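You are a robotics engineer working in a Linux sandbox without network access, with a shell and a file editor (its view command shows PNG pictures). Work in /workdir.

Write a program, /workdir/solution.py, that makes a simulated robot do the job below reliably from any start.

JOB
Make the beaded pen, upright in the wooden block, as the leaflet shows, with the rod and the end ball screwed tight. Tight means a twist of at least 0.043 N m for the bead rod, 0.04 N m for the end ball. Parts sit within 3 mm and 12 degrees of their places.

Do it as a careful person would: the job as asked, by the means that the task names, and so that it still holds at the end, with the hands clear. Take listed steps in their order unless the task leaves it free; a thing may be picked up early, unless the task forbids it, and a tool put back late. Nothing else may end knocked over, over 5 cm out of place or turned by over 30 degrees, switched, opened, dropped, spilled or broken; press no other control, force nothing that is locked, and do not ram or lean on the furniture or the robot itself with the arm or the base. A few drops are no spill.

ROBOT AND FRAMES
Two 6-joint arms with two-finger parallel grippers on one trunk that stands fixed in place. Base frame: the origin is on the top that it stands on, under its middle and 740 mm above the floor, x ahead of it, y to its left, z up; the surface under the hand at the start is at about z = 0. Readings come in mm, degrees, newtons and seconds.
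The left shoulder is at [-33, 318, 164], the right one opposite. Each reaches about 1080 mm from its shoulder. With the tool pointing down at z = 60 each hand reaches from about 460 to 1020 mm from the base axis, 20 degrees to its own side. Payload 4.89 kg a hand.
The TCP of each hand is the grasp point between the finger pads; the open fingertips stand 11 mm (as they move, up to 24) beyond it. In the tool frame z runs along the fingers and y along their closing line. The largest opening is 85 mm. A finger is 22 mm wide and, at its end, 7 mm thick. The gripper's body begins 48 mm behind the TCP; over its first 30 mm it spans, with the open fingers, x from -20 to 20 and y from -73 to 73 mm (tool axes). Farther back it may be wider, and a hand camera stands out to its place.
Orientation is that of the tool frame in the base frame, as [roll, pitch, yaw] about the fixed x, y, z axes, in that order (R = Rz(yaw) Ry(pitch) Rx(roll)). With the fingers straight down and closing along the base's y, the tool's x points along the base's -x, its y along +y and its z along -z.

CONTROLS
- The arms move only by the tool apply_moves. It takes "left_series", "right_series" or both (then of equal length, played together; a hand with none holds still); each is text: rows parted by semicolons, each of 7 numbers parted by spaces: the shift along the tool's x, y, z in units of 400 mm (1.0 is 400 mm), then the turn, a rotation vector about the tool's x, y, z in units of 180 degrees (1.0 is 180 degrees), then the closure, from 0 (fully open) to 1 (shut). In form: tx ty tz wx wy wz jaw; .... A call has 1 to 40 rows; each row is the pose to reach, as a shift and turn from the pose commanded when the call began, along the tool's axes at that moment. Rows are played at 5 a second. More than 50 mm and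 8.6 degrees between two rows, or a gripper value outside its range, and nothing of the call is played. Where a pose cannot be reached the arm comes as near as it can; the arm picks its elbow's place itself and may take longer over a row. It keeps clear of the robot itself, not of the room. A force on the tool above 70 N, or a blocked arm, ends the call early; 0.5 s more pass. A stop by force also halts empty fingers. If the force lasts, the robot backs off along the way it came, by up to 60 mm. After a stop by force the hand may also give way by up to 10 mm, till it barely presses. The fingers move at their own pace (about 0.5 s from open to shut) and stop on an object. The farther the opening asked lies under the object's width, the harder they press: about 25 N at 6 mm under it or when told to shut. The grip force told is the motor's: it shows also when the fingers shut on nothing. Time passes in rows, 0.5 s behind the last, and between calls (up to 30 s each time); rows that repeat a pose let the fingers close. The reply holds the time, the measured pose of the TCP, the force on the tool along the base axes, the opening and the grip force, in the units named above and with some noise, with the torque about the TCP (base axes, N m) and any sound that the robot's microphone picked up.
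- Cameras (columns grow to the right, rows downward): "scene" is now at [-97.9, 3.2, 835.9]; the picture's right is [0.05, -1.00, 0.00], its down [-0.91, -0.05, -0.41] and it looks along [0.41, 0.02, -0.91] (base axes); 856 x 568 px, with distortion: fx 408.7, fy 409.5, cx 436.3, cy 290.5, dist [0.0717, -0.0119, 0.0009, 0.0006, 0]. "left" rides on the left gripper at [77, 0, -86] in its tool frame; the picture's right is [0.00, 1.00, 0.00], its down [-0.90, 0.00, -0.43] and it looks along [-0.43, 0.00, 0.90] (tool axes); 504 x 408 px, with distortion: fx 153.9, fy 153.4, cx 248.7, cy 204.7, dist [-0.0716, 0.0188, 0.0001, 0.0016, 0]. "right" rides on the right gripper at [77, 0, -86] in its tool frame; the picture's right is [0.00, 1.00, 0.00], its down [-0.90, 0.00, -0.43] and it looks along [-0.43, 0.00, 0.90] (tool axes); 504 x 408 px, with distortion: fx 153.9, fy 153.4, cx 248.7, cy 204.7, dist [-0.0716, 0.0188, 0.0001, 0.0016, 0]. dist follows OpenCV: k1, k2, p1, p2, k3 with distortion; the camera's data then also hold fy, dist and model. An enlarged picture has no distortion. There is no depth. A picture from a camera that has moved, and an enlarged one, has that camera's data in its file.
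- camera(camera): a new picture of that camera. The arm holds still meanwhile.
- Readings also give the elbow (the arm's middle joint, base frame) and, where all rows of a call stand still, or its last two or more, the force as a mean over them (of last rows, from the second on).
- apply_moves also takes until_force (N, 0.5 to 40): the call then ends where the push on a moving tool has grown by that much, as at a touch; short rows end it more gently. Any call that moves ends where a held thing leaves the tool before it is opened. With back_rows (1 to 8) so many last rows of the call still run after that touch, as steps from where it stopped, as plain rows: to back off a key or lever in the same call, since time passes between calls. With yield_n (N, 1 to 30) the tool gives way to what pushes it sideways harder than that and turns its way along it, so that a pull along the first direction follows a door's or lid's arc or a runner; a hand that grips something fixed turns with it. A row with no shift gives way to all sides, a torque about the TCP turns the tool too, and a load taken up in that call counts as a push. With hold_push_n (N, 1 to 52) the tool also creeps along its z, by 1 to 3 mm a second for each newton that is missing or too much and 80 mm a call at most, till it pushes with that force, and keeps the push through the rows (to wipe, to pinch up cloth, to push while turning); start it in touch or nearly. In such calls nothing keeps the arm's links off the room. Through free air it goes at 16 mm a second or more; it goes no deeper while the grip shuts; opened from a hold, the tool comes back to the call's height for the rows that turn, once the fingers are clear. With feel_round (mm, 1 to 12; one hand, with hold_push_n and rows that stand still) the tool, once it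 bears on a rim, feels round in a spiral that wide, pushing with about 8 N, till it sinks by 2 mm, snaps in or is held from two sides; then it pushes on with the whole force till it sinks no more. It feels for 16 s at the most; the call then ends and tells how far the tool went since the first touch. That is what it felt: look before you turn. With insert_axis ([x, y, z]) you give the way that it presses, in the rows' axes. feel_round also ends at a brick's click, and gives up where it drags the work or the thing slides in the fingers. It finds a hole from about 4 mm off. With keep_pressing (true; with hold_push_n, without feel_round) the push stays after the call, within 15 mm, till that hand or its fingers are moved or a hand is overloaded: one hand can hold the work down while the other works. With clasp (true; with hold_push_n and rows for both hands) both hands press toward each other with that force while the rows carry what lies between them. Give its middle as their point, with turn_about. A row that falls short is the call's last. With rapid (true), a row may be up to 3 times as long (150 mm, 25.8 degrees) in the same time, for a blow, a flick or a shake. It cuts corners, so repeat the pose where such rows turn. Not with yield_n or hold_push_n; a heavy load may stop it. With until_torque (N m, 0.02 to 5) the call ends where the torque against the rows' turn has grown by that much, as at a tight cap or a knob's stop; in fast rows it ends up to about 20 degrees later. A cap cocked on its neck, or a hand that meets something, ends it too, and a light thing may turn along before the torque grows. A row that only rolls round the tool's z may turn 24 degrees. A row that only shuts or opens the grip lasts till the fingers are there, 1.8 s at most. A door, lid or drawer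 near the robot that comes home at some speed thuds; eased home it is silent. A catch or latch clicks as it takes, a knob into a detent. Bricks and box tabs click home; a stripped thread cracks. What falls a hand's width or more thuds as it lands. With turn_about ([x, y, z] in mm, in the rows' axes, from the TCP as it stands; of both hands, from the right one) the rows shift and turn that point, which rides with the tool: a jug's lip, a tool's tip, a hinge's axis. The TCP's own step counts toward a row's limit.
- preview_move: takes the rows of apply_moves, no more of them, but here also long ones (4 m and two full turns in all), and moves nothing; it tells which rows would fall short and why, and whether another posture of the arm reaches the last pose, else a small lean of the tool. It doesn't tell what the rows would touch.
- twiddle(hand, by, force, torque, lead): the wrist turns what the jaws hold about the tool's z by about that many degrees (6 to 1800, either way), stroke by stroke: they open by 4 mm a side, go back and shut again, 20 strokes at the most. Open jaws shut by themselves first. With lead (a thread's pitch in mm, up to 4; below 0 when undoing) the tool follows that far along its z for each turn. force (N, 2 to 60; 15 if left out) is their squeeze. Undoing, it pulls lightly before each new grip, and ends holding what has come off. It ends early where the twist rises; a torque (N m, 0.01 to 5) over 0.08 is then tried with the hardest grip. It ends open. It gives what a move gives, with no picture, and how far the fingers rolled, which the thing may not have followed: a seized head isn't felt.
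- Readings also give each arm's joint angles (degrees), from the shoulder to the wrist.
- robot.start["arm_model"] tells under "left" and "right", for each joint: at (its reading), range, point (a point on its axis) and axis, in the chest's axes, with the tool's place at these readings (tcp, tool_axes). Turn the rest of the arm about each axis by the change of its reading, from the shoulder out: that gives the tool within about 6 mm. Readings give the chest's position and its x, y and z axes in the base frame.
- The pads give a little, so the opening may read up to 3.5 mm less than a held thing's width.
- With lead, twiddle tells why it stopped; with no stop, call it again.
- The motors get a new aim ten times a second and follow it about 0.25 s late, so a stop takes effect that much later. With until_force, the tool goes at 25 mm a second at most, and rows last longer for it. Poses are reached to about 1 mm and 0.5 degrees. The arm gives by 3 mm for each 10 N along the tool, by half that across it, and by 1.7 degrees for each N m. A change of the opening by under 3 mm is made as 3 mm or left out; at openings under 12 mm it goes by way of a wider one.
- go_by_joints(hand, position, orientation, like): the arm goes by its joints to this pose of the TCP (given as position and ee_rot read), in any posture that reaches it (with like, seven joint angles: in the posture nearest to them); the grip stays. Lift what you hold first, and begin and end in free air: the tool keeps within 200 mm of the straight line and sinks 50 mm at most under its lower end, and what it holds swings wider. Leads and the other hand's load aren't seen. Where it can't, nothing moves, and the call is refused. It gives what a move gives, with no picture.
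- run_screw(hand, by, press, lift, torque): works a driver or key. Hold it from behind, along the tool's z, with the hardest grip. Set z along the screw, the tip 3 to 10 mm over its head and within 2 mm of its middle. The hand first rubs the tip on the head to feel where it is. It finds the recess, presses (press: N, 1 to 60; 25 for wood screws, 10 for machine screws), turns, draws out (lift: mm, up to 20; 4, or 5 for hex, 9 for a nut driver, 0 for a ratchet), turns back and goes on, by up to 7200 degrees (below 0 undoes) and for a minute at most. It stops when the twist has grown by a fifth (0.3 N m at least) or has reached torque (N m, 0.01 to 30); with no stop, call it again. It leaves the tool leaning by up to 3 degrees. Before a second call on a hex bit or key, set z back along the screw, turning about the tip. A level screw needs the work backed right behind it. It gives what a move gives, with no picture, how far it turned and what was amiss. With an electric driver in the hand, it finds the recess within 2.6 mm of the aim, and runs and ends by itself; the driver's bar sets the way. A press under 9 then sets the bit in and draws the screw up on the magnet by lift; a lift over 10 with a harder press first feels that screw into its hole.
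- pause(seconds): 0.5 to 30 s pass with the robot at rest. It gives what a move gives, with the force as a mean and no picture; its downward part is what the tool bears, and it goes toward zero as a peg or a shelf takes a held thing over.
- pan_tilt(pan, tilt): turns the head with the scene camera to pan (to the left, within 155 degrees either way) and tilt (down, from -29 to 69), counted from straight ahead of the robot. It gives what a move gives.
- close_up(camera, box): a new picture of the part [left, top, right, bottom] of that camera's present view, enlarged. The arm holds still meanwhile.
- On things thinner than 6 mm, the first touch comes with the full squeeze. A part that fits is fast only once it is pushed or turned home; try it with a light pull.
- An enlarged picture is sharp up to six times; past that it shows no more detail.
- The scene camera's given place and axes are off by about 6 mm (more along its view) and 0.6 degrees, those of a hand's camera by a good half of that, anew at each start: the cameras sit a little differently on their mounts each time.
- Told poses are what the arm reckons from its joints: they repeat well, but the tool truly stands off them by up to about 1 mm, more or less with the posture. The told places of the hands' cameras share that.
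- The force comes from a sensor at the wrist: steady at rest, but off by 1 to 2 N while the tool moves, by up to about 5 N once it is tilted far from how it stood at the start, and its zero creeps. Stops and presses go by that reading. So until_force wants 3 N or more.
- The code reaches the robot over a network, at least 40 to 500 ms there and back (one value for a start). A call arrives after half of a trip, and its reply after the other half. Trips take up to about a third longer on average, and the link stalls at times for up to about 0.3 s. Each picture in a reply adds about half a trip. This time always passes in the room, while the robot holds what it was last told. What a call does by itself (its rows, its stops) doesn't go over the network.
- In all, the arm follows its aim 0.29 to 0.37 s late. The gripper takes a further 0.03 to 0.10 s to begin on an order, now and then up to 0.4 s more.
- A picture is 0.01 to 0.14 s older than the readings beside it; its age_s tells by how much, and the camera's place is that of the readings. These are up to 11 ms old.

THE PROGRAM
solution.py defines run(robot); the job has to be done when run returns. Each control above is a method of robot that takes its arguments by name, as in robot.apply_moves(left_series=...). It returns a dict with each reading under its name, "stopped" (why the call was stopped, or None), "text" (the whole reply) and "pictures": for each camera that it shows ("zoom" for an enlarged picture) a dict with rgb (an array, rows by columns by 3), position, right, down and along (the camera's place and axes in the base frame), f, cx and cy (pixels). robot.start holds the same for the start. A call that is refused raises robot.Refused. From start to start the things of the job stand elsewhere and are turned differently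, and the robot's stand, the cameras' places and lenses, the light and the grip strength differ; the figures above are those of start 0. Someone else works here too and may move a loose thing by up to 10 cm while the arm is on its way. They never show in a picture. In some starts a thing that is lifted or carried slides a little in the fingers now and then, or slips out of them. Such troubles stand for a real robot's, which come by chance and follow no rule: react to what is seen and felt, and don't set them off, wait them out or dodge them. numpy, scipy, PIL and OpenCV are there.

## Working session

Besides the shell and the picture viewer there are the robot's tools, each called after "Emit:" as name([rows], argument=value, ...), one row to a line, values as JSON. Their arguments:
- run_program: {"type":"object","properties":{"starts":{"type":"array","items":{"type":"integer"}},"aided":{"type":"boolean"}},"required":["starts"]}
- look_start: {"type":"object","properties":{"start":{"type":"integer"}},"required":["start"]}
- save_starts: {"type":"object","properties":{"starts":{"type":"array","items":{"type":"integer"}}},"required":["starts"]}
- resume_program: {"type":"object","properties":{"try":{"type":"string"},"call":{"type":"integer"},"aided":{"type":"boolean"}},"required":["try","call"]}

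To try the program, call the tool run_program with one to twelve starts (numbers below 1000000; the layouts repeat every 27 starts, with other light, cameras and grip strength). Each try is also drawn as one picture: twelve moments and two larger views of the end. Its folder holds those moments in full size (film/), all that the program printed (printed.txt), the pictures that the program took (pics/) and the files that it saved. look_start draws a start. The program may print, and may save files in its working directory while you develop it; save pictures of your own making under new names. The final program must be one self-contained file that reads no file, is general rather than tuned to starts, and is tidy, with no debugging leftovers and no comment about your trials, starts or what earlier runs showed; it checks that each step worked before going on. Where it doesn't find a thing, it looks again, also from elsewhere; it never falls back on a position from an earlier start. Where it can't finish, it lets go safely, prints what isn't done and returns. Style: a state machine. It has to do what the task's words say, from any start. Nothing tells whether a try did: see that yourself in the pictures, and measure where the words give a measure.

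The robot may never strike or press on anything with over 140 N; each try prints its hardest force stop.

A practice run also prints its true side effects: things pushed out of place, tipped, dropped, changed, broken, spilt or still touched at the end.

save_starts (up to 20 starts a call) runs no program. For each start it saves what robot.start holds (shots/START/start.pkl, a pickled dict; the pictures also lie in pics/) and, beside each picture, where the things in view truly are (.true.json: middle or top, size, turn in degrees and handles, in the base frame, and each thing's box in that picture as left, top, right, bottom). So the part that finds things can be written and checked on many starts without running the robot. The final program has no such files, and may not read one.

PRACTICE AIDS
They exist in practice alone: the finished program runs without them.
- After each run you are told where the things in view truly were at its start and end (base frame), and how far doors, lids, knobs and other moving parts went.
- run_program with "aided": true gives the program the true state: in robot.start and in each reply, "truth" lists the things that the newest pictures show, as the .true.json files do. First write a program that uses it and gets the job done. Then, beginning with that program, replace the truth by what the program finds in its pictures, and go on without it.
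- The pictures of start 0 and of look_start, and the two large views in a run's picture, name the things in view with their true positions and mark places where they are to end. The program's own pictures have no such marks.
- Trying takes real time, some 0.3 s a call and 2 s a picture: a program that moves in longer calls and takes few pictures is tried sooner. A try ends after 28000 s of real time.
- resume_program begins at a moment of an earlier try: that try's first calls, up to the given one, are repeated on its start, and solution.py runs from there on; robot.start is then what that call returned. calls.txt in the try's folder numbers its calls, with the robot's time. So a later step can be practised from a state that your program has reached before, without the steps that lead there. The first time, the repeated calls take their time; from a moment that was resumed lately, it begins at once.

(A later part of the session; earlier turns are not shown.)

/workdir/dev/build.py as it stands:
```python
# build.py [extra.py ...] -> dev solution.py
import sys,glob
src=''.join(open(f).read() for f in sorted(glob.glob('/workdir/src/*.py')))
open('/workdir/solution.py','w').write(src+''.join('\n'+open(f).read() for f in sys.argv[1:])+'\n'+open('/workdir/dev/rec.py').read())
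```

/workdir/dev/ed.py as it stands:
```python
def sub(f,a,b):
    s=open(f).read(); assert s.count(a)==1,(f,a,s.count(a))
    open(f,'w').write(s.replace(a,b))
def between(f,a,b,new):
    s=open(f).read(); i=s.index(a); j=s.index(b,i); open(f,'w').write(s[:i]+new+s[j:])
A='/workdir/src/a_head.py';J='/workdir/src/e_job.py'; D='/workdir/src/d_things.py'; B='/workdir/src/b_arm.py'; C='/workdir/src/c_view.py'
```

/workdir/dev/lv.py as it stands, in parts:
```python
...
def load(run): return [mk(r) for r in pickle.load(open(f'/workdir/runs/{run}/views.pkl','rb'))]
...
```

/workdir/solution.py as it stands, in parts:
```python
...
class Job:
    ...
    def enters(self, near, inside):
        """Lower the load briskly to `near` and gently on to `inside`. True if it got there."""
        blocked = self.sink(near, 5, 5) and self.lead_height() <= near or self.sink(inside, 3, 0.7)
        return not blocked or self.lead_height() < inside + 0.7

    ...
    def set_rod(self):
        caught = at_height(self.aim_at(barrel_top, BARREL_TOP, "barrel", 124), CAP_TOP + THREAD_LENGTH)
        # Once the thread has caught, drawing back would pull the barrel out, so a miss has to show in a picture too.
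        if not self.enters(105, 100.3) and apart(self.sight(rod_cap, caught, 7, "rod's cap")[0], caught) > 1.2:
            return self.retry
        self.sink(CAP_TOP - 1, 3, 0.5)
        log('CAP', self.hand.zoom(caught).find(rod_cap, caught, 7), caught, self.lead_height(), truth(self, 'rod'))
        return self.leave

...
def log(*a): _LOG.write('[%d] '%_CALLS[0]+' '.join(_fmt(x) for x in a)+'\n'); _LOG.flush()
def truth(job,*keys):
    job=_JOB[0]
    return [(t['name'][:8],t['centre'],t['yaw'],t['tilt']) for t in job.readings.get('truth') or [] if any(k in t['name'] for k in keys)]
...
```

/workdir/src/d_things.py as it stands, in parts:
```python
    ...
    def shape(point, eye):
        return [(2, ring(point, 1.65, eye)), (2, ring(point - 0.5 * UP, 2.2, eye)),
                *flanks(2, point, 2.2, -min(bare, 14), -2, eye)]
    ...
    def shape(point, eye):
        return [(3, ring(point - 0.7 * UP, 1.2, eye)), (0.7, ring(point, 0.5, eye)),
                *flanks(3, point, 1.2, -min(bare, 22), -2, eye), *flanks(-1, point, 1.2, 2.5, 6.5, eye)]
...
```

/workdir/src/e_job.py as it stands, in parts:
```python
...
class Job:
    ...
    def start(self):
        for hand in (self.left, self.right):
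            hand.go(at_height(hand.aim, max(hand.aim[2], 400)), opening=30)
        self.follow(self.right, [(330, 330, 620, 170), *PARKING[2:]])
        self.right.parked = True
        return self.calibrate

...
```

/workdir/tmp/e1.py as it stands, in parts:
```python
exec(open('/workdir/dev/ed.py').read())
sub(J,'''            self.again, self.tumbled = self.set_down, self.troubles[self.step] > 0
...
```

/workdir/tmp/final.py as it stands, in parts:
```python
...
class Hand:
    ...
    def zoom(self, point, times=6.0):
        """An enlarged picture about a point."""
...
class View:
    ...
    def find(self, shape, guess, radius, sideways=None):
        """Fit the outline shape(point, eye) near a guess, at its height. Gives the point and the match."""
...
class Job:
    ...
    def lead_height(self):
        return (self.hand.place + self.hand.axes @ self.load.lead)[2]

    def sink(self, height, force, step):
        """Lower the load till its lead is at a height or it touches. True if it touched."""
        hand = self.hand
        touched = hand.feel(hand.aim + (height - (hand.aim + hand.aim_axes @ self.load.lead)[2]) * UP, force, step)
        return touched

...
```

Emit:
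save_starts(starts=[1020,1021,1022,1023,1024,1025,1026,1027,1028,1029,1030,1031,1032,1033,1034,1035,1036,1037,1038,1039])

```text
shots/1020: start.pkl, pics/000_scene.true.json, pics/000_right.true.json, pics/000_left.true.json
shots/1021: start.pkl, pics/000_scene.true.json, pics/000_right.true.json, pics/000_left.true.json
shots/1022: start.pkl, pics/000_scene.true.json, pics/000_right.true.json, pics/000_left.true.json
shots/1023: start.pkl, pics/000_scene.true.json, pics/000_right.true.json, pics/000_left.true.json
shots/1024: start.pkl, pics/000_scene.true.json, pics/000_right.true.json, pics/000_left.true.json
shots/1025: start.pkl, pics/000_scene.true.json, pics/000_right.true.json, pics/000_left.true.json
shots/1026: start.pkl, pics/000_scene.true.json, pics/000_right.true.json, pics/000_left.true.json
shots/1027: start.pkl, pics/000_scene.true.json, pics/000_right.true.json, pics/000_left.true.json
shots/1028: start.pkl, pics/000_scene.true.json, pics/000_right.true.json, pics/000_left.true.json
shots/1029: start.pkl, pics/000_scene.true.json, pics/000_right.true.json, pics/000_left.true.json
shots/1030: start.pkl, pics/000_scene.true.json, pics/000_right.true.json, pics/000_left.true.json
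shots/1031: start.pkl, pics/000_scene.true.json, pics/000_right.true.json, pics/000_left.true.json
shots/1032: start.pkl, pics/000_scene.true.json, pics/000_right.true.json, pics/000_left.true.json
shots/1033: start.pkl, pics/000_scene.true.json, pics/000_right.true.json, pics/000_left.true.json
shots/1034: start.pkl, pics/000_scene.true.json, pics/000_right.true.json, pics/000_left.true.json
shots/1035: start.pkl, pics/000_scene.true.json, pics/000_right.true.json, pics/000_left.true.json
shots/1036: start.pkl, pics/000_scene.true.json, pics/000_right.true.json, pics/000_left.true.json
shots/1037: start.pkl, pics/000_scene.true.json, pics/000_right.true.json, pics/000_left.true.json
shots/1038: start.pkl, pics/000_scene.true.json, pics/000_right.true.json, pics/000_left.true.json
shots/1039: start.pkl, pics/000_scene.true.json, pics/000_right.true.json, pics/000_left.true.json
```

Emit:
save_starts(starts=[1040,1041,1042,1043,1044,1045,1046,1047,1048,1049,1050,1051,1052,1053,1054,1055,1056,1057,1058,1059])

```text
shots/1040: start.pkl, pics/000_scene.true.json, pics/000_right.true.json, pics/000_left.true.json
shots/1041: start.pkl, pics/000_scene.true.json, pics/000_right.true.json, pics/000_left.true.json
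shots/1042: start.pkl, pics/000_scene.true.json, pics/000_right.true.json, pics/000_left.true.json
shots/1043: start.pkl, pics/000_scene.true.json, pics/000_right.true.json, pics/000_left.true.json
shots/1044: start.pkl, pics/000_scene.true.json, pics/000_right.true.json, pics/000_left.true.json
shots/1045: start.pkl, pics/000_scene.true.json, pics/000_right.true.json, pics/000_left.true.json
shots/1046: start.pkl, pics/000_scene.true.json, pics/000_right.true.json, pics/000_left.true.json
shots/1047: start.pkl, pics/000_scene.true.json, pics/000_right.true.json, pics/000_left.true.json
shots/1048: start.pkl, pics/000_scene.true.json, pics/000_right.true.json, pics/000_left.true.json
shots/1049: start.pkl, pics/000_scene.true.json, pics/000_right.true.json, pics/000_left.true.json
shots/1050: start.pkl, pics/000_scene.true.json, pics/000_right.true.json, pics/000_left.true.json
shots/1051: start.pkl, pics/000_scene.true.json, pics/000_right.true.json, pics/000_left.true.json
shots/1052: start.pkl, pics/000_scene.true.json, pics/000_right.true.json, pics/000_left.true.json
shots/1053: start.pkl, pics/000_scene.true.json, pics/000_right.true.json, pics/000_left.true.json
shots/1054: start.pkl, pics/000_scene.true.json, pics/000_right.true.json, pics/000_left.true.json
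shots/1055: start.pkl, pics/000_scene.true.json, pics/000_right.true.json, pics/000_left.true.json
shots/1056: start.pkl, pics/000_scene.true.json, pics/000_right.true.json, pics/000_left.true.json
shots/1057: start.pkl, pics/000_scene.true.json, pics/000_right.true.json, pics/000_left.true.json
shots/1058: start.pkl, pics/000_scene.true.json, pics/000_right.true.json, pics/000_left.true.json
shots/1059: start.pkl, pics/000_scene.true.json, pics/000_right.true.json, pics/000_left.true.json
```

```bash
cd /workdir; cat > dev/x11.py <<'E'
import pickle,glob,numpy as np
from scipy.spatial.transform import Rotation
np.set_printoptions(precision=2,suppress=True,linewidth=200)
CA = np.array([[0, 1, 0], [-0.9028, 0, -0.43], [-0.43, 0, 0.9028]]).T
rows=[]
for f in sorted(glob.glob('/workdir/shots/*/start.pkl')):
    s=pickle.load(open(f,'rb'))
    for h in('left','right'):
        p=s['pictures'][h]; A=Rotation.from_euler('xyz',s[h+'_ee_rot'],degrees=True).as_matrix()
        m=A.T@(np.array(p['position'])-s[h+'_position'])
        q=Rotation.from_matrix(A.T@np.column_stack([p[k] for k in('right','down','along')])@CA.T).as_rotvec(degrees=True)
        rows.append([*m,*q,p['f'],p['cx'],p['cy'],*p['rgb'].shape[:2],p['rgb'].mean(),*s['chest position'],*s['arm_model'][h]['point'][0]*np.array([1,1 if h=='left' else -1,1])])
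        if np.abs(m-[77,0,-86]).max()>1.3 or np.abs(q).max()>0.4: print(f.split('/')[-2],h,m,q)
rows=np.array(rows); print(len(rows)); print(rows.min(0)); print(rows.max(0))
E
python3 dev/x11.py
```

```text
160
[ 76.15  -0.8  -86.9   -0.14  -0.15  -0.14 153.9  248.7  204.7  408.   504.    99.76  -0.3   -0.2  163.8   60.   420.     0.  ]
[ 77.7    0.6  -85.1    0.21   0.14   0.14 153.9  248.7  204.7  408.   504.   185.84   0.3    0.2  164.2   60.   420.     0.  ]
```

```bash
cd /workdir; cat > dev/x12.py <<'E'
import pickle,glob,json,numpy as np
from scipy.spatial.transform import Rotation
np.set_printoptions(precision=1,suppress=True,linewidth=220)
for d,h in (('055_start78','right'),('057_start78','right'),('057_start42','right'),('057_start71','left'),('048_start71','left'),('057_start60','right')):
    R=[r for r in pickle.load(open(f'/workdir/runs/{d}/views.pkl','rb')) if r['hand']==h]
    P=np.array([r['axes'].T@(np.array(r['pic']['position'])-r['place']) for r in R])
    j=json.load(open(f'/workdir/runs/{d}/pics/000_{h}.json'))
    print(d,h,'start pic',j.get('position'),len(P)); print(' x',P[:14,0],P[-4:,0]); print(' z',P[:14,2],P[-4:,2])
E
python3 dev/x12.py; ls shots | tr '\n' ' '; grep -m3 -n "position" runs/057_start78/pics/000_right.json
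```

```text
055_start78 right start pic [466.4, -577.4, 437.8] 79
 x [80.3 79.8 80.  80.2 80.  79.9 79.7 80.1 80.2 79.9 79.4 80.1 79.8 80.2] [80.  80.  80.  79.6]
 z [-84.7 -84.9 -85.  -84.8 -84.6 -84.8 -84.8 -84.8 -85.  -84.5 -85.1 -84.6 -84.6 -84.8] [-84.5 -84.6 -84.6 -84.7]
057_start78 right start pic [466.4, -577.4, 437.8] 53
 x [80.  79.7 80.5 80.3 80.1 79.9 80.1 79.9 80.1 79.8 79.9 79.7 79.7 80.1] [79.9 80.2 80.2 79.9]
 z [-84.9 -84.9 -84.9 -84.6 -84.4 -84.4 -84.7 -84.7 -84.6 -84.5 -84.7 -85.  -84.6 -84.8] [-84.7 -84.7 -84.8 -84.6]
057_start42 right start pic [431.2, -590.6, 406.6] 50
 x [76.1 76.7 75.8 75.7 76.3 76.  75.8 75.8 76.1 76.2 76.5 76.2 76.3 75.9] [76.4 76.  76.  76.3]
 z [-84.7 -84.3 -84.4 -84.3 -84.9 -84.8 -84.8 -84.4 -84.5 -84.4 -84.4 -84.7 -84.3 -84.5] [-84.1 -84.2 -84.2 -84.1]
057_start71 left start pic [481.4, -27.4, 400.8] 62
 x [79.1 79.  78.7 78.7 79.3 79.  78.9 78.9 78.1 79.  79.2 79.2 79.2 79.2] [78.7 78.7 79.  78.2]
 z [-84.3 -84.3 -84.5 -84.5 -84.5 -84.3 -84.4 -84.5 -84.9 -84.7 -84.5 -84.6 -84.6 -84.5] [-84.6 -84.6 -84.2 -84.9]
048_start71 left start pic [481.4, -27.4, 400.8] 62
 x [79.  79.1 79.  78.6 79.3 79.2 79.1 79.2 78.4 79.  78.9 78.9 78.9 78.9] [79.  79.  79.  78.4]
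 z [-84.5 -84.4 -84.3 -84.5 -84.7 -84.2 -84.9 -84.3 -84.6 -84.5 -84.3 -84.4 -84.4 -84.3] [-84.5 -84.5 -84.5 -85.2]
057_start60 right start pic [282.8, -485.0, 445.1] 50
 x [77.4 77.7 77.3 77.3 77.5 77.5 78.1 78.3 77.2 77.5 77.5 77.6 77.7 77.4] [77.9 77.4 77.3 77.5]
 z [-86.  -85.9 -86.2 -86.  -86.1 -86.1 -86.1 -85.8 -86.  -85.9 -86.2 -85.8 -85.8 -86. ] [-86.  -85.9 -85.9 -86.1]
0 1 10 1000 1001 1002 1003 1004 1005 1006 1007 1008 1009 1010 1011 1012 1013 1014 1015 1016 1017 1018 1019 1020 1021 1022 1023 1024 1025 1026 1027 1028 1029 1030 1031 1032 1033 1034 1035 1036 1037 1038 1039 1040 1041 1042 1043 1044 1045 1046 1047 1048 1049 1050 1051 1052 1053 1054 1055 1056 1057 1058 1059 11 12 13 14 15 16 17 18 19 2 3 4 5 6 7 8 9 1:{"position": [466.4, -577.4, 437.8], "right": [-0.0009, 1.0, -0.0012], "down": [0.9011, 0.0013, 0.4337], "along": [0.4337, -0.0007, -0.9011], "f": 153.9, "cx": 248.7, "cy": 204.7, "fy": 153.4, "dist": [-0.0716, 0.0188, 0.0001, 0.0016, 0], "model": "radial", "age_s": 0.024}
```

Emit:
save_starts(starts=[78,42,71])

```text
shots/78: start.pkl, pics/000_scene.true.json, pics/000_right.true.json, pics/000_left.true.json
shots/42: start.pkl, pics/000_scene.true.json, pics/000_right.true.json, pics/000_left.true.json
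shots/71: start.pkl, pics/000_scene.true.json, pics/000_right.true.json, pics/000_left.true.json
```

```bash
cd /workdir; python3 dev/x11.py
```

```text
42 right [ 76.   -0.2 -84.3] [-0.01 -0.1  -0.02]
71 left [ 78.9    0.24 -84.2 ] [-0.05  0.12  0.13]
78 right [ 80.15   0.5  -84.54] [ 0.07 -0.13 -0.05]
166
[ 76.    -0.8  -86.9   -0.14  -0.15  -0.14 153.9  248.7  204.7  408.   504.    99.76  -0.3   -0.2  163.8   60.   420.     0.  ]
[ 80.15   0.6  -84.2    0.21   0.14   0.14 153.9  248.7  204.7  408.   504.   185.84   0.3    0.2  164.2   60.   420.     0.  ]
```

```bash
cd /workdir; python3 - <<'E'
exec(open('/workdir/dev/ed.py').read())
sub(J,"""        log('CAP', self.hand.zoom(caught).find(rod_cap, caught, 7), caught, self.lead_height(), truth(self, 'rod'))
""","")
sub(J,"""        blocked = self.sink(near, 5, 5) and self.lead_height() <= near or self.sink(inside, 3, 0.7)
""","""        blocked = (self.sink(near, 5, 5) and self.lead_height() <= near) or self.sink(inside, 3, 0.7)
""")
E
python3 dev/final.py; cp solution.py tmp/final_4.py; diff tmp/final_3.py solution.py
```

```text
1480 lines
63d62
< CAMERA_IN_TOOL = np.array([77.0, 0.0, -86.0])
144c143,144
<         self.camera_shift, self.camera_turn = np.zeros(3), np.eye(3)
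---
>         self.camera_shift, self.camera_turn, self.mounts = np.zeros(3), np.eye(3), []
>         self.note_mount(robot.start["pictures"][name])
261a262,267
>     def note_mount(self, picture):
>         """Keep the camera's told place in the tool's axes, as a median because the readings scatter."""
>         self.mounts.append(self.axes.T @ (picture["position"] - self.place))
>         self.mount = np.median(self.mounts, axis=0)
>         return picture
> 
263c269
<         return View(self.robot.camera(camera=self.name)["pictures"][self.name], self)
---
>         return View(self.note_mount(self.robot.camera(camera=self.name)["pictures"][self.name]), self)
269c275
<         seen = CAMERA_AXES_IN_TOOL.T @ (self.axes.T @ (point - self.place) - CAMERA_IN_TOOL)
---
>         seen = CAMERA_AXES_IN_TOOL.T @ (self.axes.T @ (point - self.place) - self.mount)
273c279
<         return View(self.robot.close_up(camera=self.name, box=box)["pictures"]["zoom"], self)
---
>         return View(self.note_mount(self.robot.close_up(camera=self.name, box=box)["pictures"]["zoom"]), self)
311c317
<         self.tool_place = self.told_eye - self.tool_axes @ CAMERA_IN_TOOL
---
>         self.tool_place = self.told_eye - self.tool_axes @ hand.mount
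1062,1064c1068,1069
<         if not self.sink(near, 5, 5) or self.lead_height() > near:
<             self.sink(inside, 3, 0.7)
<         return self.lead_height() < inside + 0.7
---
>         blocked = (self.sink(near, 5, 5) and self.lead_height() <= near) or self.sink(inside, 3, 0.7)
>         return not blocked or self.lead_height() < inside + 0.7
1289,1290c1294,1296
<         self.aim_at(barrel_top, BARREL_TOP, "barrel", 124)
<         if not self.enters(105, 100.3):
---
>         caught = at_height(self.aim_at(barrel_top, BARREL_TOP, "barrel", 124), CAP_TOP + THREAD_LENGTH)
>         # Once the thread has caught, drawing back would pull the barrel out, so a miss has to show in a picture too.
>         if not self.enters(105, 100.3) and apart(self.sight(rod_cap, caught, 7, "rod's cap")[0], caught) > 1.2:
```

Emit:
run_program(starts=[90,91,92,93,94,95,96,97,98,105], aided=false)

```text
start 90: the program ran to its end; ended at 1005 s after 559 calls; force stops 0; side effects: none; picture: runs/062_start90/film.png
truly, at the start (base frame, mm): wooden pen block middle [166.0, -103.0, 23.0], turned -75.0 degrees; short pen barrel middle [267.0, 143.0, 54.0], turned -94.0 degrees; brass ink cartridge middle [263.0, 74.0, 57.0], turned -94.0 degrees; pink bead middle [238.0, -233.0, 31.0], turned -79.0 degrees; gold spacer middle [311.0, -325.0, 28.0], turned -79.0 degrees; white bead middle [193.0, -294.0, 32.0], turned -79.0 degrees; big teal bead middle [247.0, -284.0, 34.0], turned -79.0 degrees; yellow bead middle [292.0, -223.0, 32.0], turned -79.0 degrees; gold spacer middle [184.0, -243.0, 28.0], turned -79.0 degrees; pink bead middle [257.0, -335.0, 31.0], turned -79.0 degrees; bead rod middle [182.0, 149.0, 66.0], turned -94.0 degrees; end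 ball middle [177.0, 80.0, 32.0], turned -94.0 degrees; beaded pen leaflet middle [475.0, -111.0, 133.0], turned -92.0 degrees; mica tub middle [565.0, -720.0, 35.0], turned -74.0 degrees; black bead middle [301.0, -274.0, 31.0], turned -79.0 degrees; pen parts board middle [225.0, 111.0, 24.0], turned -94.0 degrees
truly, at the end (base frame, mm): wooden pen block middle [167.0, -103.0, 23.0], turned -75.0 degrees; short pen barrel middle [166.0, -103.0, 46.0], turned -147.0 degrees; pink bead middle [167.0, -103.0, 100.0], turned -106.0 degrees; gold spacer middle [166.0, -103.0, 153.0], turned 174.0 degrees; white bead middle [167.0, -104.0, 116.0], turned -111.0 degrees; big teal bead middle [166.0, -103.0, 130.0], turned -119.0 degrees; yellow bead middle [166.0, -103.0, 144.0], turned -124.0 degrees; gold spacer middle [167.0, -103.0, 108.0], turned -126.0 degrees; pink bead middle [166.0, -104.0, 160.0], turned -108.0 degrees; bead rod middle [166.0, -103.0, 124.0], turned -157.0 degrees; end ball middle [166.0, -103.0, 173.0], turned -79.0 degrees
barrel: in place
cartridge: in place
bead rod: in place
pink bead: in place
gold spacer: in place
white bead: in place
teal bead: in place
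yellow bead: in place
gold spacer: in place
pink bead: in place
end ball: in place
The pen is finished.

start 91: the program ran to its end; ended at 1028 s after 565 calls; force stops 0; side effects: none; picture: runs/062_start91/film.png
truly, at the start (base frame, mm): wooden pen block middle [284.0, 22.0, 23.0], turned -109.0 degrees; short pen barrel middle [390.0, 223.0, 54.0], turned -98.0 degrees; brass ink cartridge middle [381.0, 155.0, 57.0], turned -98.0 degrees; pink bead middle [294.0, -134.0, 31.0], turned -71.0 degrees; gold spacer middle [380.0, -214.0, 28.0], turned -71.0 degrees; white bead middle [259.0, -201.0, 32.0], turned -71.0 degrees; big teal bead middle [311.0, -183.0, 34.0], turned -71.0 degrees; yellow bead middle [346.0, -116.0, 32.0], turned -71.0 degrees; gold spacer middle [242.0, -152.0, 28.0], turned -71.0 degrees; pink bead middle [328.0, -232.0, 31.0], turned -71.0 degrees; bead rod middle [306.0, 235.0, 66.0], turned -98.0 degrees; end ball middle [296.0, 166.0, 32.0], turned -98.0 degrees; beaded pen leaflet middle [610.0, 69.0, 133.0], turned -92.0 degrees; mica tub middle [665.0, -620.0, 35.0], turned -74.0 degrees; black bead middle [363.0, -165.0, 31.0], turned -71.0 degrees; pen parts board middle [345.0, 194.0, 24.0], turned -98.0 degrees
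truly, at the end (base frame, mm): wooden pen block middle [283.0, 22.0, 23.0], turned -109.0 degrees; short pen barrel middle [283.0, 22.0, 46.0], turned -143.0 degrees; pink bead middle [283.0, 22.0, 100.0], turned -94.0 degrees; gold spacer middle [283.0, 22.0, 153.0], turned -96.0 degrees; white bead middle [283.0, 22.0, 116.0], turned -82.0 degrees; big teal bead middle [284.0, 23.0, 130.0], turned -94.0 degrees; yellow bead middle [283.0, 22.0, 144.0], turned -96.0 degrees; gold spacer middle [283.0, 22.0, 108.0], turned -85.0 degrees; pink bead middle [283.0, 22.0, 160.0], turned -79.0 degrees; bead rod middle [283.0, 22.0, 124.0], turned -150.0 degrees; end ball middle [283.0, 22.0, 173.0], turned 142.0 degrees
barrel: in place
cartridge: in place
bead rod: in place
pink bead: in place
gold spacer: in place
white bead: in place
teal bead: in place
yellow bead: in place
gold spacer: in place
pink bead: in place
end ball: in place
The pen is finished.

start 92: the program ran to its end; ended at 1032 s after 564 calls; force stops 0; side effects: none; picture: runs/062_start92/film.png
truly, at the start (base frame, mm): wooden pen block middle [239.0, -89.0, 23.0], turned -86.0 degrees; short pen barrel middle [339.0, 176.0, 54.0], turned -76.0 degrees; brass ink cartridge middle [356.0, 109.0, 57.0], turned -76.0 degrees; pink bead middle [320.0, -194.0, 31.0], turned -91.0 degrees; gold spacer middle [373.0, -299.0, 28.0], turned -91.0 degrees; white bead middle [264.0, -245.0, 32.0], turned -91.0 degrees; big teal bead middle [319.0, -246.0, 34.0], turned -91.0 degrees; yellow bead middle [375.0, -195.0, 32.0], turned -91.0 degrees; gold spacer middle [265.0, -193.0, 28.0], turned -91.0 degrees; pink bead middle [318.0, -298.0, 31.0], turned -91.0 degrees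; bead rod middle [256.0, 156.0, 66.0], turned -76.0 degrees; end ball middle [273.0, 88.0, 32.0], turned -76.0 degrees; beaded pen leaflet middle [565.0, 85.0, 133.0], turned -88.0 degrees; red bead middle [263.0, -297.0, 32.0], turned -91.0 degrees; black bead middle [374.0, -247.0, 31.0], turned -91.0 degrees; pen parts board middle [308.0, 133.0, 24.0], turned -76.0 degrees
truly, at the end (base frame, mm): wooden pen block middle [239.0, -89.0, 23.0], turned -86.0 degrees; short pen barrel middle [239.0, -89.0, 46.0], turned -126.0 degrees; pink bead middle [239.0, -89.0, 100.0], turned -95.0 degrees; gold spacer middle [239.0, -89.0, 153.0], turned -159.0 degrees; white bead middle [239.0, -89.0, 116.0], turned -127.0 degrees; big teal bead middle [239.0, -89.0, 130.0], turned -127.0 degrees; yellow bead middle [239.0, -89.0, 144.0], turned -163.0 degrees; gold spacer middle [239.0, -90.0, 108.0], turned -155.0 degrees; pink bead middle [239.0, -89.0, 160.0], turned -132.0 degrees; bead rod middle [239.0, -89.0, 124.0], turned -132.0 degrees; end ball middle [239.0, -89.0, 173.0], turned 155.0 degrees
barrel: in place
cartridge: in place
bead rod: in place
pink bead: in place
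gold spacer: in place
white bead: in place
teal bead: in place
yellow bead: in place
gold spacer: in place
pink bead: in place
end ball: in place
The pen is finished.

start 93: the program ran to its end; ended at 1017 s after 559 calls; force stops 0; side effects: none; picture: runs/062_start93/film.png
truly, at the start (base frame, mm): wooden pen block middle [165.0, -7.0, 23.0], turned -97.0 degrees; short pen barrel middle [307.0, 241.0, 54.0], turned -87.0 degrees; brass ink cartridge middle [312.0, 172.0, 57.0], turned -87.0 degrees; pink bead middle [252.0, -169.0, 31.0], turned -103.0 degrees; gold spacer middle [283.0, -282.0, 28.0], turned -103.0 degrees; white bead middle [187.0, -207.0, 32.0], turned -103.0 degrees; big teal bead middle [241.0, -219.0, 34.0], turned -103.0 degrees; yellow bead middle [306.0, -181.0, 32.0], turned -103.0 degrees; gold spacer middle [199.0, -157.0, 28.0], turned -103.0 degrees; pink bead middle [230.0, -270.0, 31.0], turned -103.0 degrees; bead rod middle [222.0, 237.0, 66.0], turned -87.0 degrees; end ball middle [226.0, 167.0, 32.0], turned -87.0 degrees; beaded pen leaflet middle [495.0, -85.0, 133.0], turned -93.0 degrees; black bead middle [295.0, -231.0, 31.0], turned -103.0 degrees; purple t-shirt middle [51.0, -690.0, 28.0], its own corners (two of the hem, then the upper outer ends) [[33.0, -753.0, 2.0], [120.0, -724.0, 2.0], [147.0, -694.0, 1.0], [-31.0, -734.0, 1.0]], the middle of its top edge [72.0, -590.0, 2.0], 20% lying open; mica tub middle [565.0, -620.0, 35.0], turned -74.0 degrees
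truly, at the end (base frame, mm): wooden pen block middle [161.0, -7.0, 23.0], turned -97.0 degrees; short pen barrel middle [161.0, -7.0, 46.0], turned -145.0 degrees; pink bead middle [161.0, -7.0, 100.0], turned -158.0 degrees; gold spacer middle [161.0, -7.0, 153.0], turned -144.0 degrees; white bead middle [161.0, -6.0, 116.0], turned -158.0 degrees; big teal bead middle [161.0, -7.0, 130.0], turned -146.0 degrees; yellow bead middle [161.0, -6.0, 144.0], turned 167.0 degrees; gold spacer middle [161.0, -7.0, 108.0], turned -146.0 degrees; pink bead middle [161.0, -7.0, 160.0], turned -144.0 degrees; bead rod middle [161.0, -7.0, 124.0], turned -105.0 degrees; end ball middle [161.0, -7.0, 173.0], turned -50.0 degrees
barrel: in place
cartridge: in place
bead rod: in place
pink bead: in place
gold spacer: in place
white bead: in place
teal bead: in place
yellow bead: in place
gold spacer: in place
pink bead: in place
end ball: in place
The pen is finished.

start 94: the program ran to its end; ended at 1171 s after 558 calls; force stops 0; side effects: none; picture: runs/062_start94/film.png
truly, at the start (base frame, mm): wooden pen block middle [156.0, -40.0, 23.0], turned -71.0 degrees; short pen barrel middle [225.0, 186.0, 54.0], turned -83.0 degrees; brass ink cartridge middle [235.0, 117.0, 57.0], turned -83.0 degrees; pink bead middle [241.0, -148.0, 31.0], turned -90.0 degrees; gold spacer middle [296.0, -252.0, 28.0], turned -90.0 degrees; white bead middle [186.0, -200.0, 32.0], turned -90.0 degrees; big teal bead middle [241.0, -200.0, 34.0], turned -90.0 degrees; yellow bead middle [296.0, -148.0, 32.0], turned -90.0 degrees; gold spacer middle [186.0, -148.0, 28.0], turned -90.0 degrees; pink bead middle [241.0, -252.0, 31.0], turned -90.0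 degrees; bead rod middle [141.0, 175.0, 66.0], turned -83.0 degrees; end ball middle [150.0, 106.0, 32.0], turned -83.0 degrees; beaded pen leaflet middle [457.0, -64.0, 133.0], turned -87.0 degrees; mica tub middle [515.0, -670.0, 35.0], turned -74.0 degrees; black bead middle [296.0, -200.0, 31.0], turned -90.0 degrees; bead board middle [241.0, -200.0, 16.0], turned -90.0 degrees
truly, at the end (base frame, mm): wooden pen block middle [155.0, -40.0, 23.0], turned -71.0 degrees; short pen barrel middle [155.0, -39.0, 46.0], turned 171.0 degrees; pink bead middle [155.0, -39.0, 100.0], turned -93.0 degrees; gold spacer middle [155.0, -39.0, 153.0], turned 171.0 degrees; white bead middle [156.0, -40.0, 116.0], turned -144.0 degrees; big teal bead middle [155.0, -39.0, 130.0], turned -128.0 degrees; yellow bead middle [156.0, -39.0, 144.0], turned 172.0 degrees; gold spacer middle [156.0, -39.0, 108.0], turned -147.0 degrees; pink bead middle [155.0, -39.0, 160.0], turned -129.0 degrees; bead rod middle [155.0, -39.0, 124.0], turned -131.0 degrees; end ball middle [155.0, -39.0, 173.0], turned -51.0 degrees
barrel: in place
cartridge: in place
bead rod: in place
pink bead: in place
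gold spacer: in place
white bead: in place
teal bead: in place
yellow bead: in place
gold spacer: in place
pink bead: in place
end ball: in place
The pen is finished.

start 95: the program ran to its end; ended at 1084 s after 559 calls; force stops 0; side effects: none; picture: runs/062_start95/film.png
truly, at the start (base frame, mm): wooden pen block middle [302.0, 36.0, 23.0], turned -93.0 degrees; short pen barrel middle [396.0, 273.0, 54.0], turned -92.0 degrees; brass ink cartridge middle [394.0, 204.0, 57.0], turned -92.0 degrees; pink bead middle [348.0, -111.0, 31.0], turned -117.0 degrees; gold spacer middle [350.0, -228.0, 28.0], turned -117.0 degrees; white bead middle [276.0, -132.0, 32.0], turned -117.0 degrees; big teal bead middle [325.0, -157.0, 34.0], turned -117.0 degrees; yellow bead middle [397.0, -136.0, 32.0], turned -117.0 degrees; gold spacer middle [299.0, -86.0, 28.0], turned -117.0 degrees; pink bead middle [301.0, -203.0, 31.0], turned -117.0 degrees; bead rod middle [311.0, 277.0, 66.0], turned -92.0 degrees; end ball middle [308.0, 207.0, 32.0], turned -92.0 degrees; beaded pen leaflet middle [597.0, -66.0, 133.0], turned -94.0 degrees; mica tub middle [665.0, -570.0, 35.0], turned -74.0 degrees; black bead middle [374.0, -182.0, 31.0], turned -117.0 degrees; pen parts board middle [354.0, 240.0, 24.0], turned -92.0 degrees
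truly, at the end (base frame, mm): wooden pen block middle [302.0, 36.0, 23.0], turned -93.0 degrees; short pen barrel middle [302.0, 36.0, 46.0], turned -143.0 degrees; pink bead middle [302.0, 36.0, 100.0], turned -144.0 degrees; gold spacer middle [303.0, 36.0, 153.0], turned -143.0 degrees; white bead middle [302.0, 36.0, 116.0], turned -140.0 degrees; big teal bead middle [303.0, 36.0, 130.0], turned -145.0 degrees; yellow bead middle [302.0, 36.0, 144.0], turned -153.0 degrees; gold spacer middle [303.0, 36.0, 108.0], turned -147.0 degrees; pink bead middle [303.0, 37.0, 160.0], turned -139.0 degrees; bead rod middle [302.0, 36.0, 124.0], turned -143.0 degrees; end ball middle [302.0, 36.0, 173.0], turned -63.0 degrees
barrel: in place
cartridge: in place
bead rod: in place
pink bead: in place
gold spacer: in place
white bead: in place
teal bead: in place
yellow bead: in place
gold spacer: in place
pink bead: in place
end ball: in place
The pen is finished.

start 96: the program ran to its end; ended at 1504 s after 795 calls; force stops 0; side effects: none; picture: runs/062_start96/film.png
truly, at the start (base frame, mm): wooden pen block middle [216.0, -62.0, 23.0], turned -98.0 degrees; short pen barrel middle [324.0, 189.0, 54.0], turned -75.0 degrees; brass ink cartridge middle [343.0, 122.0, 57.0], turned -75.0 degrees; pink bead middle [322.0, -201.0, 31.0], turned -101.0 degrees; gold spacer middle [355.0, -314.0, 28.0], turned -101.0 degrees; white bead middle [257.0, -241.0, 32.0], turned -101.0 degrees; big teal bead middle [311.0, -252.0, 34.0], turned -101.0 degrees; yellow bead middle [375.0, -212.0, 32.0], turned -101.0 degrees; gold spacer middle [268.0, -190.0, 28.0], turned -101.0 degrees; pink bead middle [301.0, -303.0, 31.0], turned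 -101.0 degrees; bead rod middle [242.0, 167.0, 66.0], turned -75.0 degrees; end ball middle [260.0, 99.0, 32.0], turned -75.0 degrees; beaded pen leaflet middle [542.0, 19.0, 133.0], turned -93.0 degrees; mica tub middle [615.0, -670.0, 35.0], turned -74.0 degrees; pen parts board middle [294.0, 145.0, 24.0], turned -75.0 degrees; black bead middle [365.0, -263.0, 31.0], turned -101.0 degrees
truly, at the end (base frame, mm): wooden pen block middle [138.0, -30.0, 23.0], turned -98.0 degrees; short pen barrel middle [138.0, -30.0, 46.0], turned -89.0 degrees; pink bead middle [137.0, -30.0, 100.0], turned -160.0 degrees; gold spacer middle [138.0, -30.0, 153.0], turned 168.0 degrees; white bead middle [137.0, -30.0, 116.0], turned -160.0 degrees; big teal bead middle [137.0, -30.0, 130.0], turned -160.0 degrees; yellow bead middle [138.0, -30.0, 144.0], turned 147.0 degrees; gold spacer middle [138.0, -30.0, 108.0], turned -160.0 degrees; pink bead middle [138.0, -30.0, 160.0], turned -159.0 degrees; bead rod middle [138.0, -30.0, 124.0], turned -23.0 degrees; end ball middle [138.0, -30.0, 173.0], turned -12.0 degrees
barrel: the block's hole is not where it should be
barrel: in place
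cartridge: in place
bead rod: in place
pink bead: in place
gold spacer: in place
white bead: in place
teal bead: in place
yellow bead: in place
gold spacer: in place
pink bead: in place
end ball: it does not go on
end ball: it does not go on
end ball: in place
The pen is finished.

start 97: the program ran to its end; ended at 1257 s after 664 calls; force stops 0; side effects: none; picture: runs/062_start97/film.png
truly, at the start (base frame, mm): wooden pen block middle [128.0, -57.0, 23.0], turned -110.0 degrees; short pen barrel middle [229.0, 191.0, 54.0], turned -108.0 degrees; brass ink cartridge middle [209.0, 125.0, 57.0], turned -108.0 degrees; pink bead middle [209.0, -200.0, 31.0], turned -101.0 degrees; gold spacer middle [243.0, -312.0, 28.0], turned -101.0 degrees; white bead middle [145.0, -240.0, 32.0], turned -101.0 degrees; big teal bead middle [199.0, -251.0, 34.0], turned -101.0 degrees; yellow bead middle [263.0, -210.0, 32.0], turned -101.0 degrees; gold spacer middle [155.0, -189.0, 28.0], turned -101.0 degrees; pink bead middle [189.0, -302.0, 31.0], turned -101.0 degrees; bead rod middle [148.0, 217.0, 66.0], turned -108.0 degrees; end ball middle [127.0, 151.0, 32.0], turned -108.0 degrees; beaded pen leaflet middle [441.0, 1.0, 133.0], turned -83.0 degrees; mica tub middle [515.0, -670.0, 35.0], turned -74.0 degrees; black bead middle [253.0, -261.0, 31.0], turned -101.0 degrees; bead board middle [199.0, -251.0, 16.0], turned -101.0 degrees
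truly, at the end (base frame, mm): wooden pen block middle [128.0, -58.0, 23.0], turned -110.0 degrees; short pen barrel middle [128.0, -58.0, 46.0], turned -72.0 degrees; pink bead middle [129.0, -58.0, 100.0], turned -171.0 degrees; gold spacer middle [128.0, -58.0, 153.0], turned -76.0 degrees; white bead middle [128.0, -58.0, 116.0], turned -123.0 degrees; big teal bead middle [128.0, -58.0, 130.0], turned -118.0 degrees; yellow bead middle [128.0, -58.0, 144.0], turned -117.0 degrees; gold spacer middle [128.0, -58.0, 108.0], turned -120.0 degrees; pink bead middle [128.0, -58.0, 160.0], turned 2.0 degrees; bead rod middle [128.0, -58.0, 124.0], turned -79.0 degrees; end ball middle [128.0, -58.0, 173.0], turned -104.0 degrees
barrel: in place
cartridge: in place
bead rod: in place
pink bead: in place
gold spacer: in place
white bead: in place
teal bead: in place
yellow bead: in place
gold spacer: in place
pink bead: in place
end ball: it does not go on
end ball: in place
The pen is finished.

start 98: the program ran to its end; ended at 1015 s after 572 calls; force stops 0; side effects: none; picture: runs/062_start98/film.png
truly, at the start (base frame, mm): wooden pen block middle [234.0, -19.0, 23.0], turned -101.0 degrees; short pen barrel middle [325.0, 259.0, 54.0], turned -74.0 degrees; brass ink cartridge middle [345.0, 192.0, 57.0], turned -74.0 degrees; pink bead middle [283.0, -137.0, 31.0], turned -99.0 degrees; gold spacer middle [322.0, -248.0, 28.0], turned -99.0 degrees; white bead middle [221.0, -180.0, 32.0], turned -99.0 degrees; big teal bead middle [276.0, -188.0, 34.0], turned -99.0 degrees; yellow bead middle [338.0, -145.0, 32.0], turned -99.0 degrees; gold spacer middle [229.0, -128.0, 28.0], turned -99.0 degrees; pink bead middle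 [268.0, -239.0, 31.0], turned -99.0 degrees; bead rod middle [243.0, 235.0, 66.0], turned -74.0 degrees; end ball middle [263.0, 168.0, 32.0], turned -74.0 degrees; mica tub middle [615.0, -620.0, 35.0], turned -74.0 degrees; beaded pen leaflet middle [561.0, -87.0, 133.0], turned -88.0 degrees; black bead middle [330.0, -196.0, 31.0], turned -99.0 degrees; bead board middle [276.0, -188.0, 16.0], turned -99.0 degrees
truly, at the end (base frame, mm): wooden pen block middle [234.0, -19.0, 23.0], turned -101.0 degrees; short pen barrel middle [234.0, -19.0, 46.0], turned -123.0 degrees; pink bead middle [234.0, -19.0, 100.0], turned -152.0 degrees; gold spacer middle [234.0, -19.0, 153.0], turned -134.0 degrees; white bead middle [234.0, -19.0, 116.0], turned -129.0 degrees; big teal bead middle [235.0, -20.0, 130.0], turned -147.0 degrees; yellow bead middle [235.0, -19.0, 144.0], turned -138.0 degrees; gold spacer middle [235.0, -20.0, 108.0], turned -130.0 degrees; pink bead middle [235.0, -19.0, 160.0], turned -141.0 degrees; bead rod middle [234.0, -19.0, 124.0], turned -127.0 degrees; end ball middle [234.0, -19.0, 173.0], turned -44.0 degrees
barrel: in place
cartridge: in place
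bead rod: in place
pink bead: in place
gold spacer: in place
white bead: in place
teal bead: in place
yellow bead: in place
gold spacer: in place
pink bead: in place
end ball: in place
The pen is finished.

start 105: the program ran to its end; ended at 1014 s after 560 calls; force stops 0; side effects: none; picture: runs/062_start105/film.png
truly, at the start (base frame, mm): wooden pen block middle [214.0, -65.0, 23.0], turned -108.0 degrees; short pen barrel middle [349.0, 191.0, 54.0], turned -83.0 degrees; brass ink cartridge middle [359.0, 122.0, 57.0], turned -83.0 degrees; pink bead middle [243.0, -217.0, 31.0], turned -63.0 degrees; gold spacer middle [340.0, -285.0, 28.0], turned -63.0 degrees; white bead middle [218.0, -289.0, 32.0], turned -63.0 degrees; big teal bead middle [267.0, -264.0, 34.0], turned -63.0 degrees; yellow bead middle [292.0, -192.0, 32.0], turned -63.0 degrees; gold spacer middle [194.0, -242.0, 28.0], turned -63.0 degrees; pink bead middle [291.0, -310.0, 31.0], turned -63.0 degrees; bead rod middle [265.0, 180.0, 66.0], turned -83.0 degrees; end ball middle [274.0, 111.0, 32.0], turned -83.0 degrees; beaded pen leaflet middle [543.0, -122.0, 133.0], turned -88.0 degrees; black bead middle [316.0, -239.0, 31.0], turned -63.0 degrees; purple t-shirt middle [101.0, -740.0, 28.0], its own corners (two of the hem, then the upper outer ends) [[83.0, -803.0, 2.0], [170.0, -774.0, 2.0], [197.0, -744.0, 1.0], [19.0, -784.0, 1.0]], the middle of its top edge [122.0, -640.0, 2.0], 20% lying open; pen parts board middle [314.0, 151.0, 24.0], turned -83.0 degrees
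truly, at the end (base frame, mm): wooden pen block middle [214.0, -66.0, 23.0], turned -108.0 degrees; short pen barrel middle [215.0, -66.0, 46.0], turned -129.0 degrees; pink bead middle [215.0, -66.0, 100.0], turned -96.0 degrees; gold spacer middle [215.0, -66.0, 153.0], turned -95.0 degrees; white bead middle [215.0, -65.0, 116.0], turned -91.0 degrees; big teal bead middle [215.0, -66.0, 130.0], turned -96.0 degrees; yellow bead middle [215.0, -66.0, 144.0], turned -96.0 degrees; gold spacer middle [215.0, -66.0, 108.0], turned -96.0 degrees; pink bead middle [215.0, -66.0, 160.0], turned -100.0 degrees; bead rod middle [215.0, -66.0, 124.0], turned -130.0 degrees; end ball middle [215.0, -66.0, 173.0], turned -51.0 degrees
barrel: in place
cartridge: in place
bead rod: in place
pink bead: in place
gold spacer: in place
white bead: in place
teal bead: in place
yellow bead: in place
gold spacer: in place
pink bead: in place
end ball: in place
The pen is finished.
```

View /workdir/runs/062_start96/film.png

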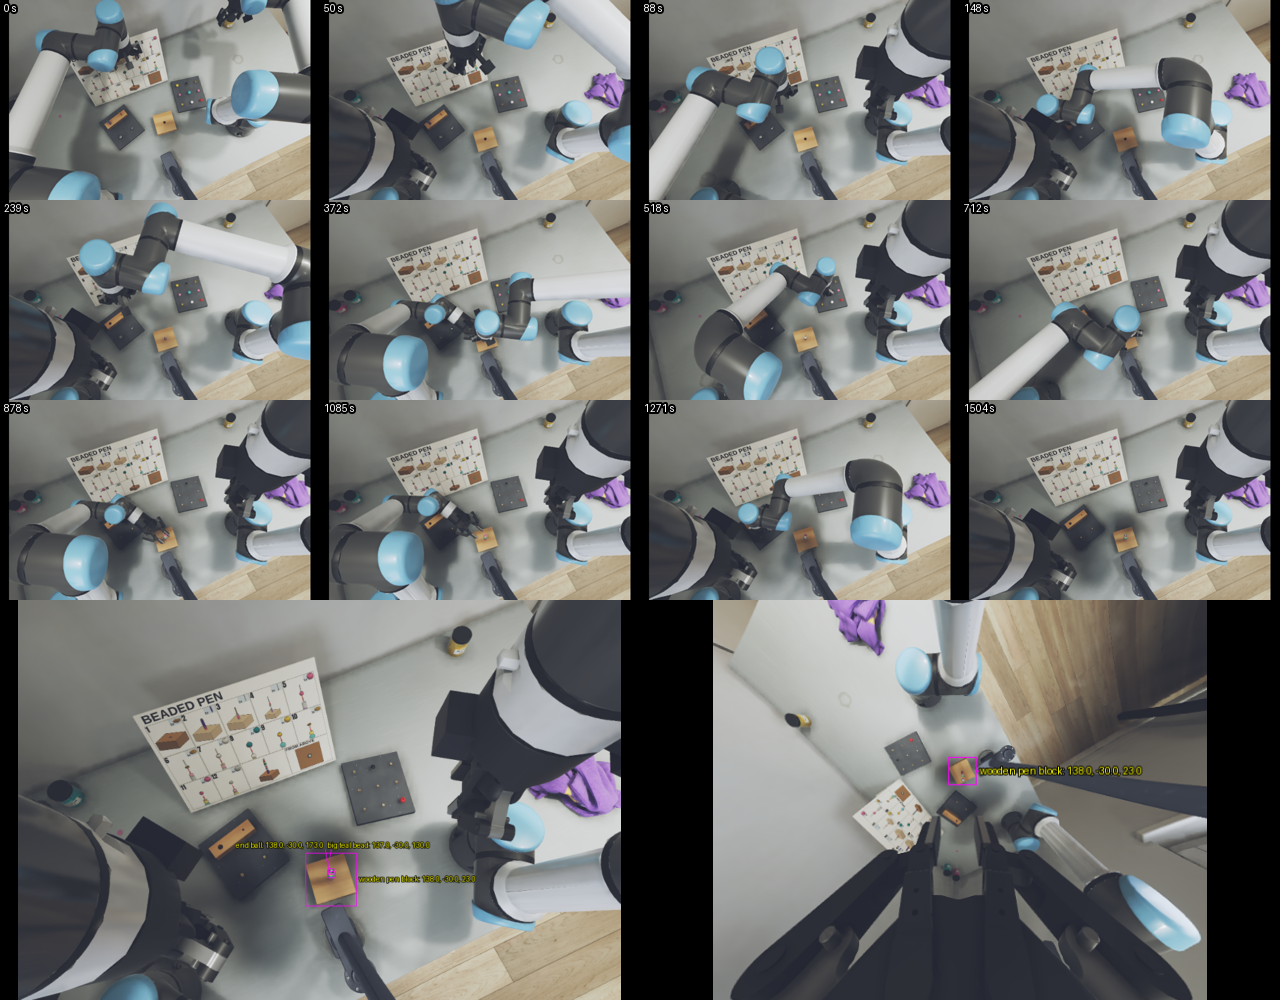

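```bash
cd /workdir; python3 dev/build.py
```

```text
(no output)
```

Emit:
run_program(starts=[96,97], aided=true)

```text
start 96: the program ran to its end; ended at 1198 s after 653 calls; force stops 0; side effects: none; picture: runs/063_start96/film.png
truly, at the start (base frame, mm): wooden pen block middle [216.0, -62.0, 23.0], turned -98.0 degrees; short pen barrel middle [324.0, 189.0, 54.0], turned -75.0 degrees; brass ink cartridge middle [343.0, 122.0, 57.0], turned -75.0 degrees; pink bead middle [322.0, -201.0, 31.0], turned -101.0 degrees; gold spacer middle [355.0, -314.0, 28.0], turned -101.0 degrees; white bead middle [257.0, -241.0, 32.0], turned -101.0 degrees; big teal bead middle [311.0, -252.0, 34.0], turned -101.0 degrees; yellow bead middle [375.0, -212.0, 32.0], turned -101.0 degrees; gold spacer middle [268.0, -190.0, 28.0], turned -101.0 degrees; pink bead middle [301.0, -303.0, 31.0], turned -101.0 degrees; bead rod middle [242.0, 167.0, 66.0], turned -75.0 degrees; end ball middle [260.0, 99.0, 32.0], turned -75.0 degrees; beaded pen leaflet middle [542.0, 19.0, 133.0], turned -93.0 degrees; mica tub middle [615.0, -670.0, 35.0], turned -74.0 degrees; pen parts board middle [294.0, 145.0, 24.0], turned -75.0 degrees; black bead middle [365.0, -263.0, 31.0], turned -101.0 degrees
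truly, at the end (base frame, mm): wooden pen block middle [215.0, -62.0, 23.0], turned -98.0 degrees; short pen barrel middle [215.0, -61.0, 46.0], turned -122.0 degrees; pink bead middle [215.0, -61.0, 100.0], turned -137.0 degrees; gold spacer middle [215.0, -62.0, 153.0], turned -174.0 degrees; white bead middle [215.0, -61.0, 116.0], turned -92.0 degrees; big teal bead middle [215.0, -62.0, 130.0], turned -142.0 degrees; yellow bead middle [215.0, -62.0, 144.0], turned -180.0 degrees; gold spacer middle [215.0, -62.0, 108.0], turned -150.0 degrees; pink bead middle [215.0, -62.0, 160.0], turned -161.0 degrees; bead rod middle [215.0, -61.0, 124.0], turned -128.0 degrees; end ball middle [215.0, -61.0, 173.0], turned -44.0 degrees
barrel: in place
cartridge: in place
bead rod: in place
pink bead: in place
gold spacer: in place
white bead: it has slipped from its place in the fingers
white bead: in place
teal bead: in place
yellow bead: in place
gold spacer: in place
pink bead: in place
end ball: in place
The pen is finished.

start 97: the program ran to its end; ended at 1040 s after 560 calls; force stops 0; side effects: none; picture: runs/063_start97/film.png
truly, at the start (base frame, mm): wooden pen block middle [128.0, -57.0, 23.0], turned -110.0 degrees; short pen barrel middle [229.0, 191.0, 54.0], turned -108.0 degrees; brass ink cartridge middle [209.0, 125.0, 57.0], turned -108.0 degrees; pink bead middle [209.0, -200.0, 31.0], turned -101.0 degrees; gold spacer middle [243.0, -312.0, 28.0], turned -101.0 degrees; white bead middle [145.0, -240.0, 32.0], turned -101.0 degrees; big teal bead middle [199.0, -251.0, 34.0], turned -101.0 degrees; yellow bead middle [263.0, -210.0, 32.0], turned -101.0 degrees; gold spacer middle [155.0, -189.0, 28.0],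 turned -101.0 degrees; pink bead middle [189.0, -302.0, 31.0], turned -101.0 degrees; bead rod middle [148.0, 217.0, 66.0], turned -108.0 degrees; end ball middle [127.0, 151.0, 32.0], turned -108.0 degrees; beaded pen leaflet middle [441.0, 1.0, 133.0], turned -83.0 degrees; mica tub middle [515.0, -670.0, 35.0], turned -74.0 degrees; black bead middle [253.0, -261.0, 31.0], turned -101.0 degrees; bead board middle [199.0, -251.0, 16.0], turned -101.0 degrees
truly, at the end (base frame, mm): wooden pen block middle [128.0, -57.0, 23.0], turned -110.0 degrees; short pen barrel middle [128.0, -57.0, 46.0], turned -72.0 degrees; pink bead middle [128.0, -57.0, 100.0], turned -169.0 degrees; gold spacer middle [128.0, -57.0, 153.0], turned -173.0 degrees; white bead middle [128.0, -57.0, 116.0], turned -158.0 degrees; big teal bead middle [128.0, -57.0, 130.0], turned -161.0 degrees; yellow bead middle [128.0, -57.0, 144.0], turned -171.0 degrees; gold spacer middle [127.0, -57.0, 108.0], turned -174.0 degrees; pink bead middle [128.0, -57.0, 160.0], turned -171.0 degrees; bead rod middle [128.0, -57.0, 124.0], turned -79.0 degrees; end ball middle [128.0, -57.0, 173.0], turned -59.0 degrees
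barrel: in place
cartridge: in place
bead rod: in place
pink bead: in place
gold spacer: in place
white bead: in place
teal bead: in place
yellow bead: in place
gold spacer: in place
pink bead: in place
end ball: in place
The pen is finished.
```

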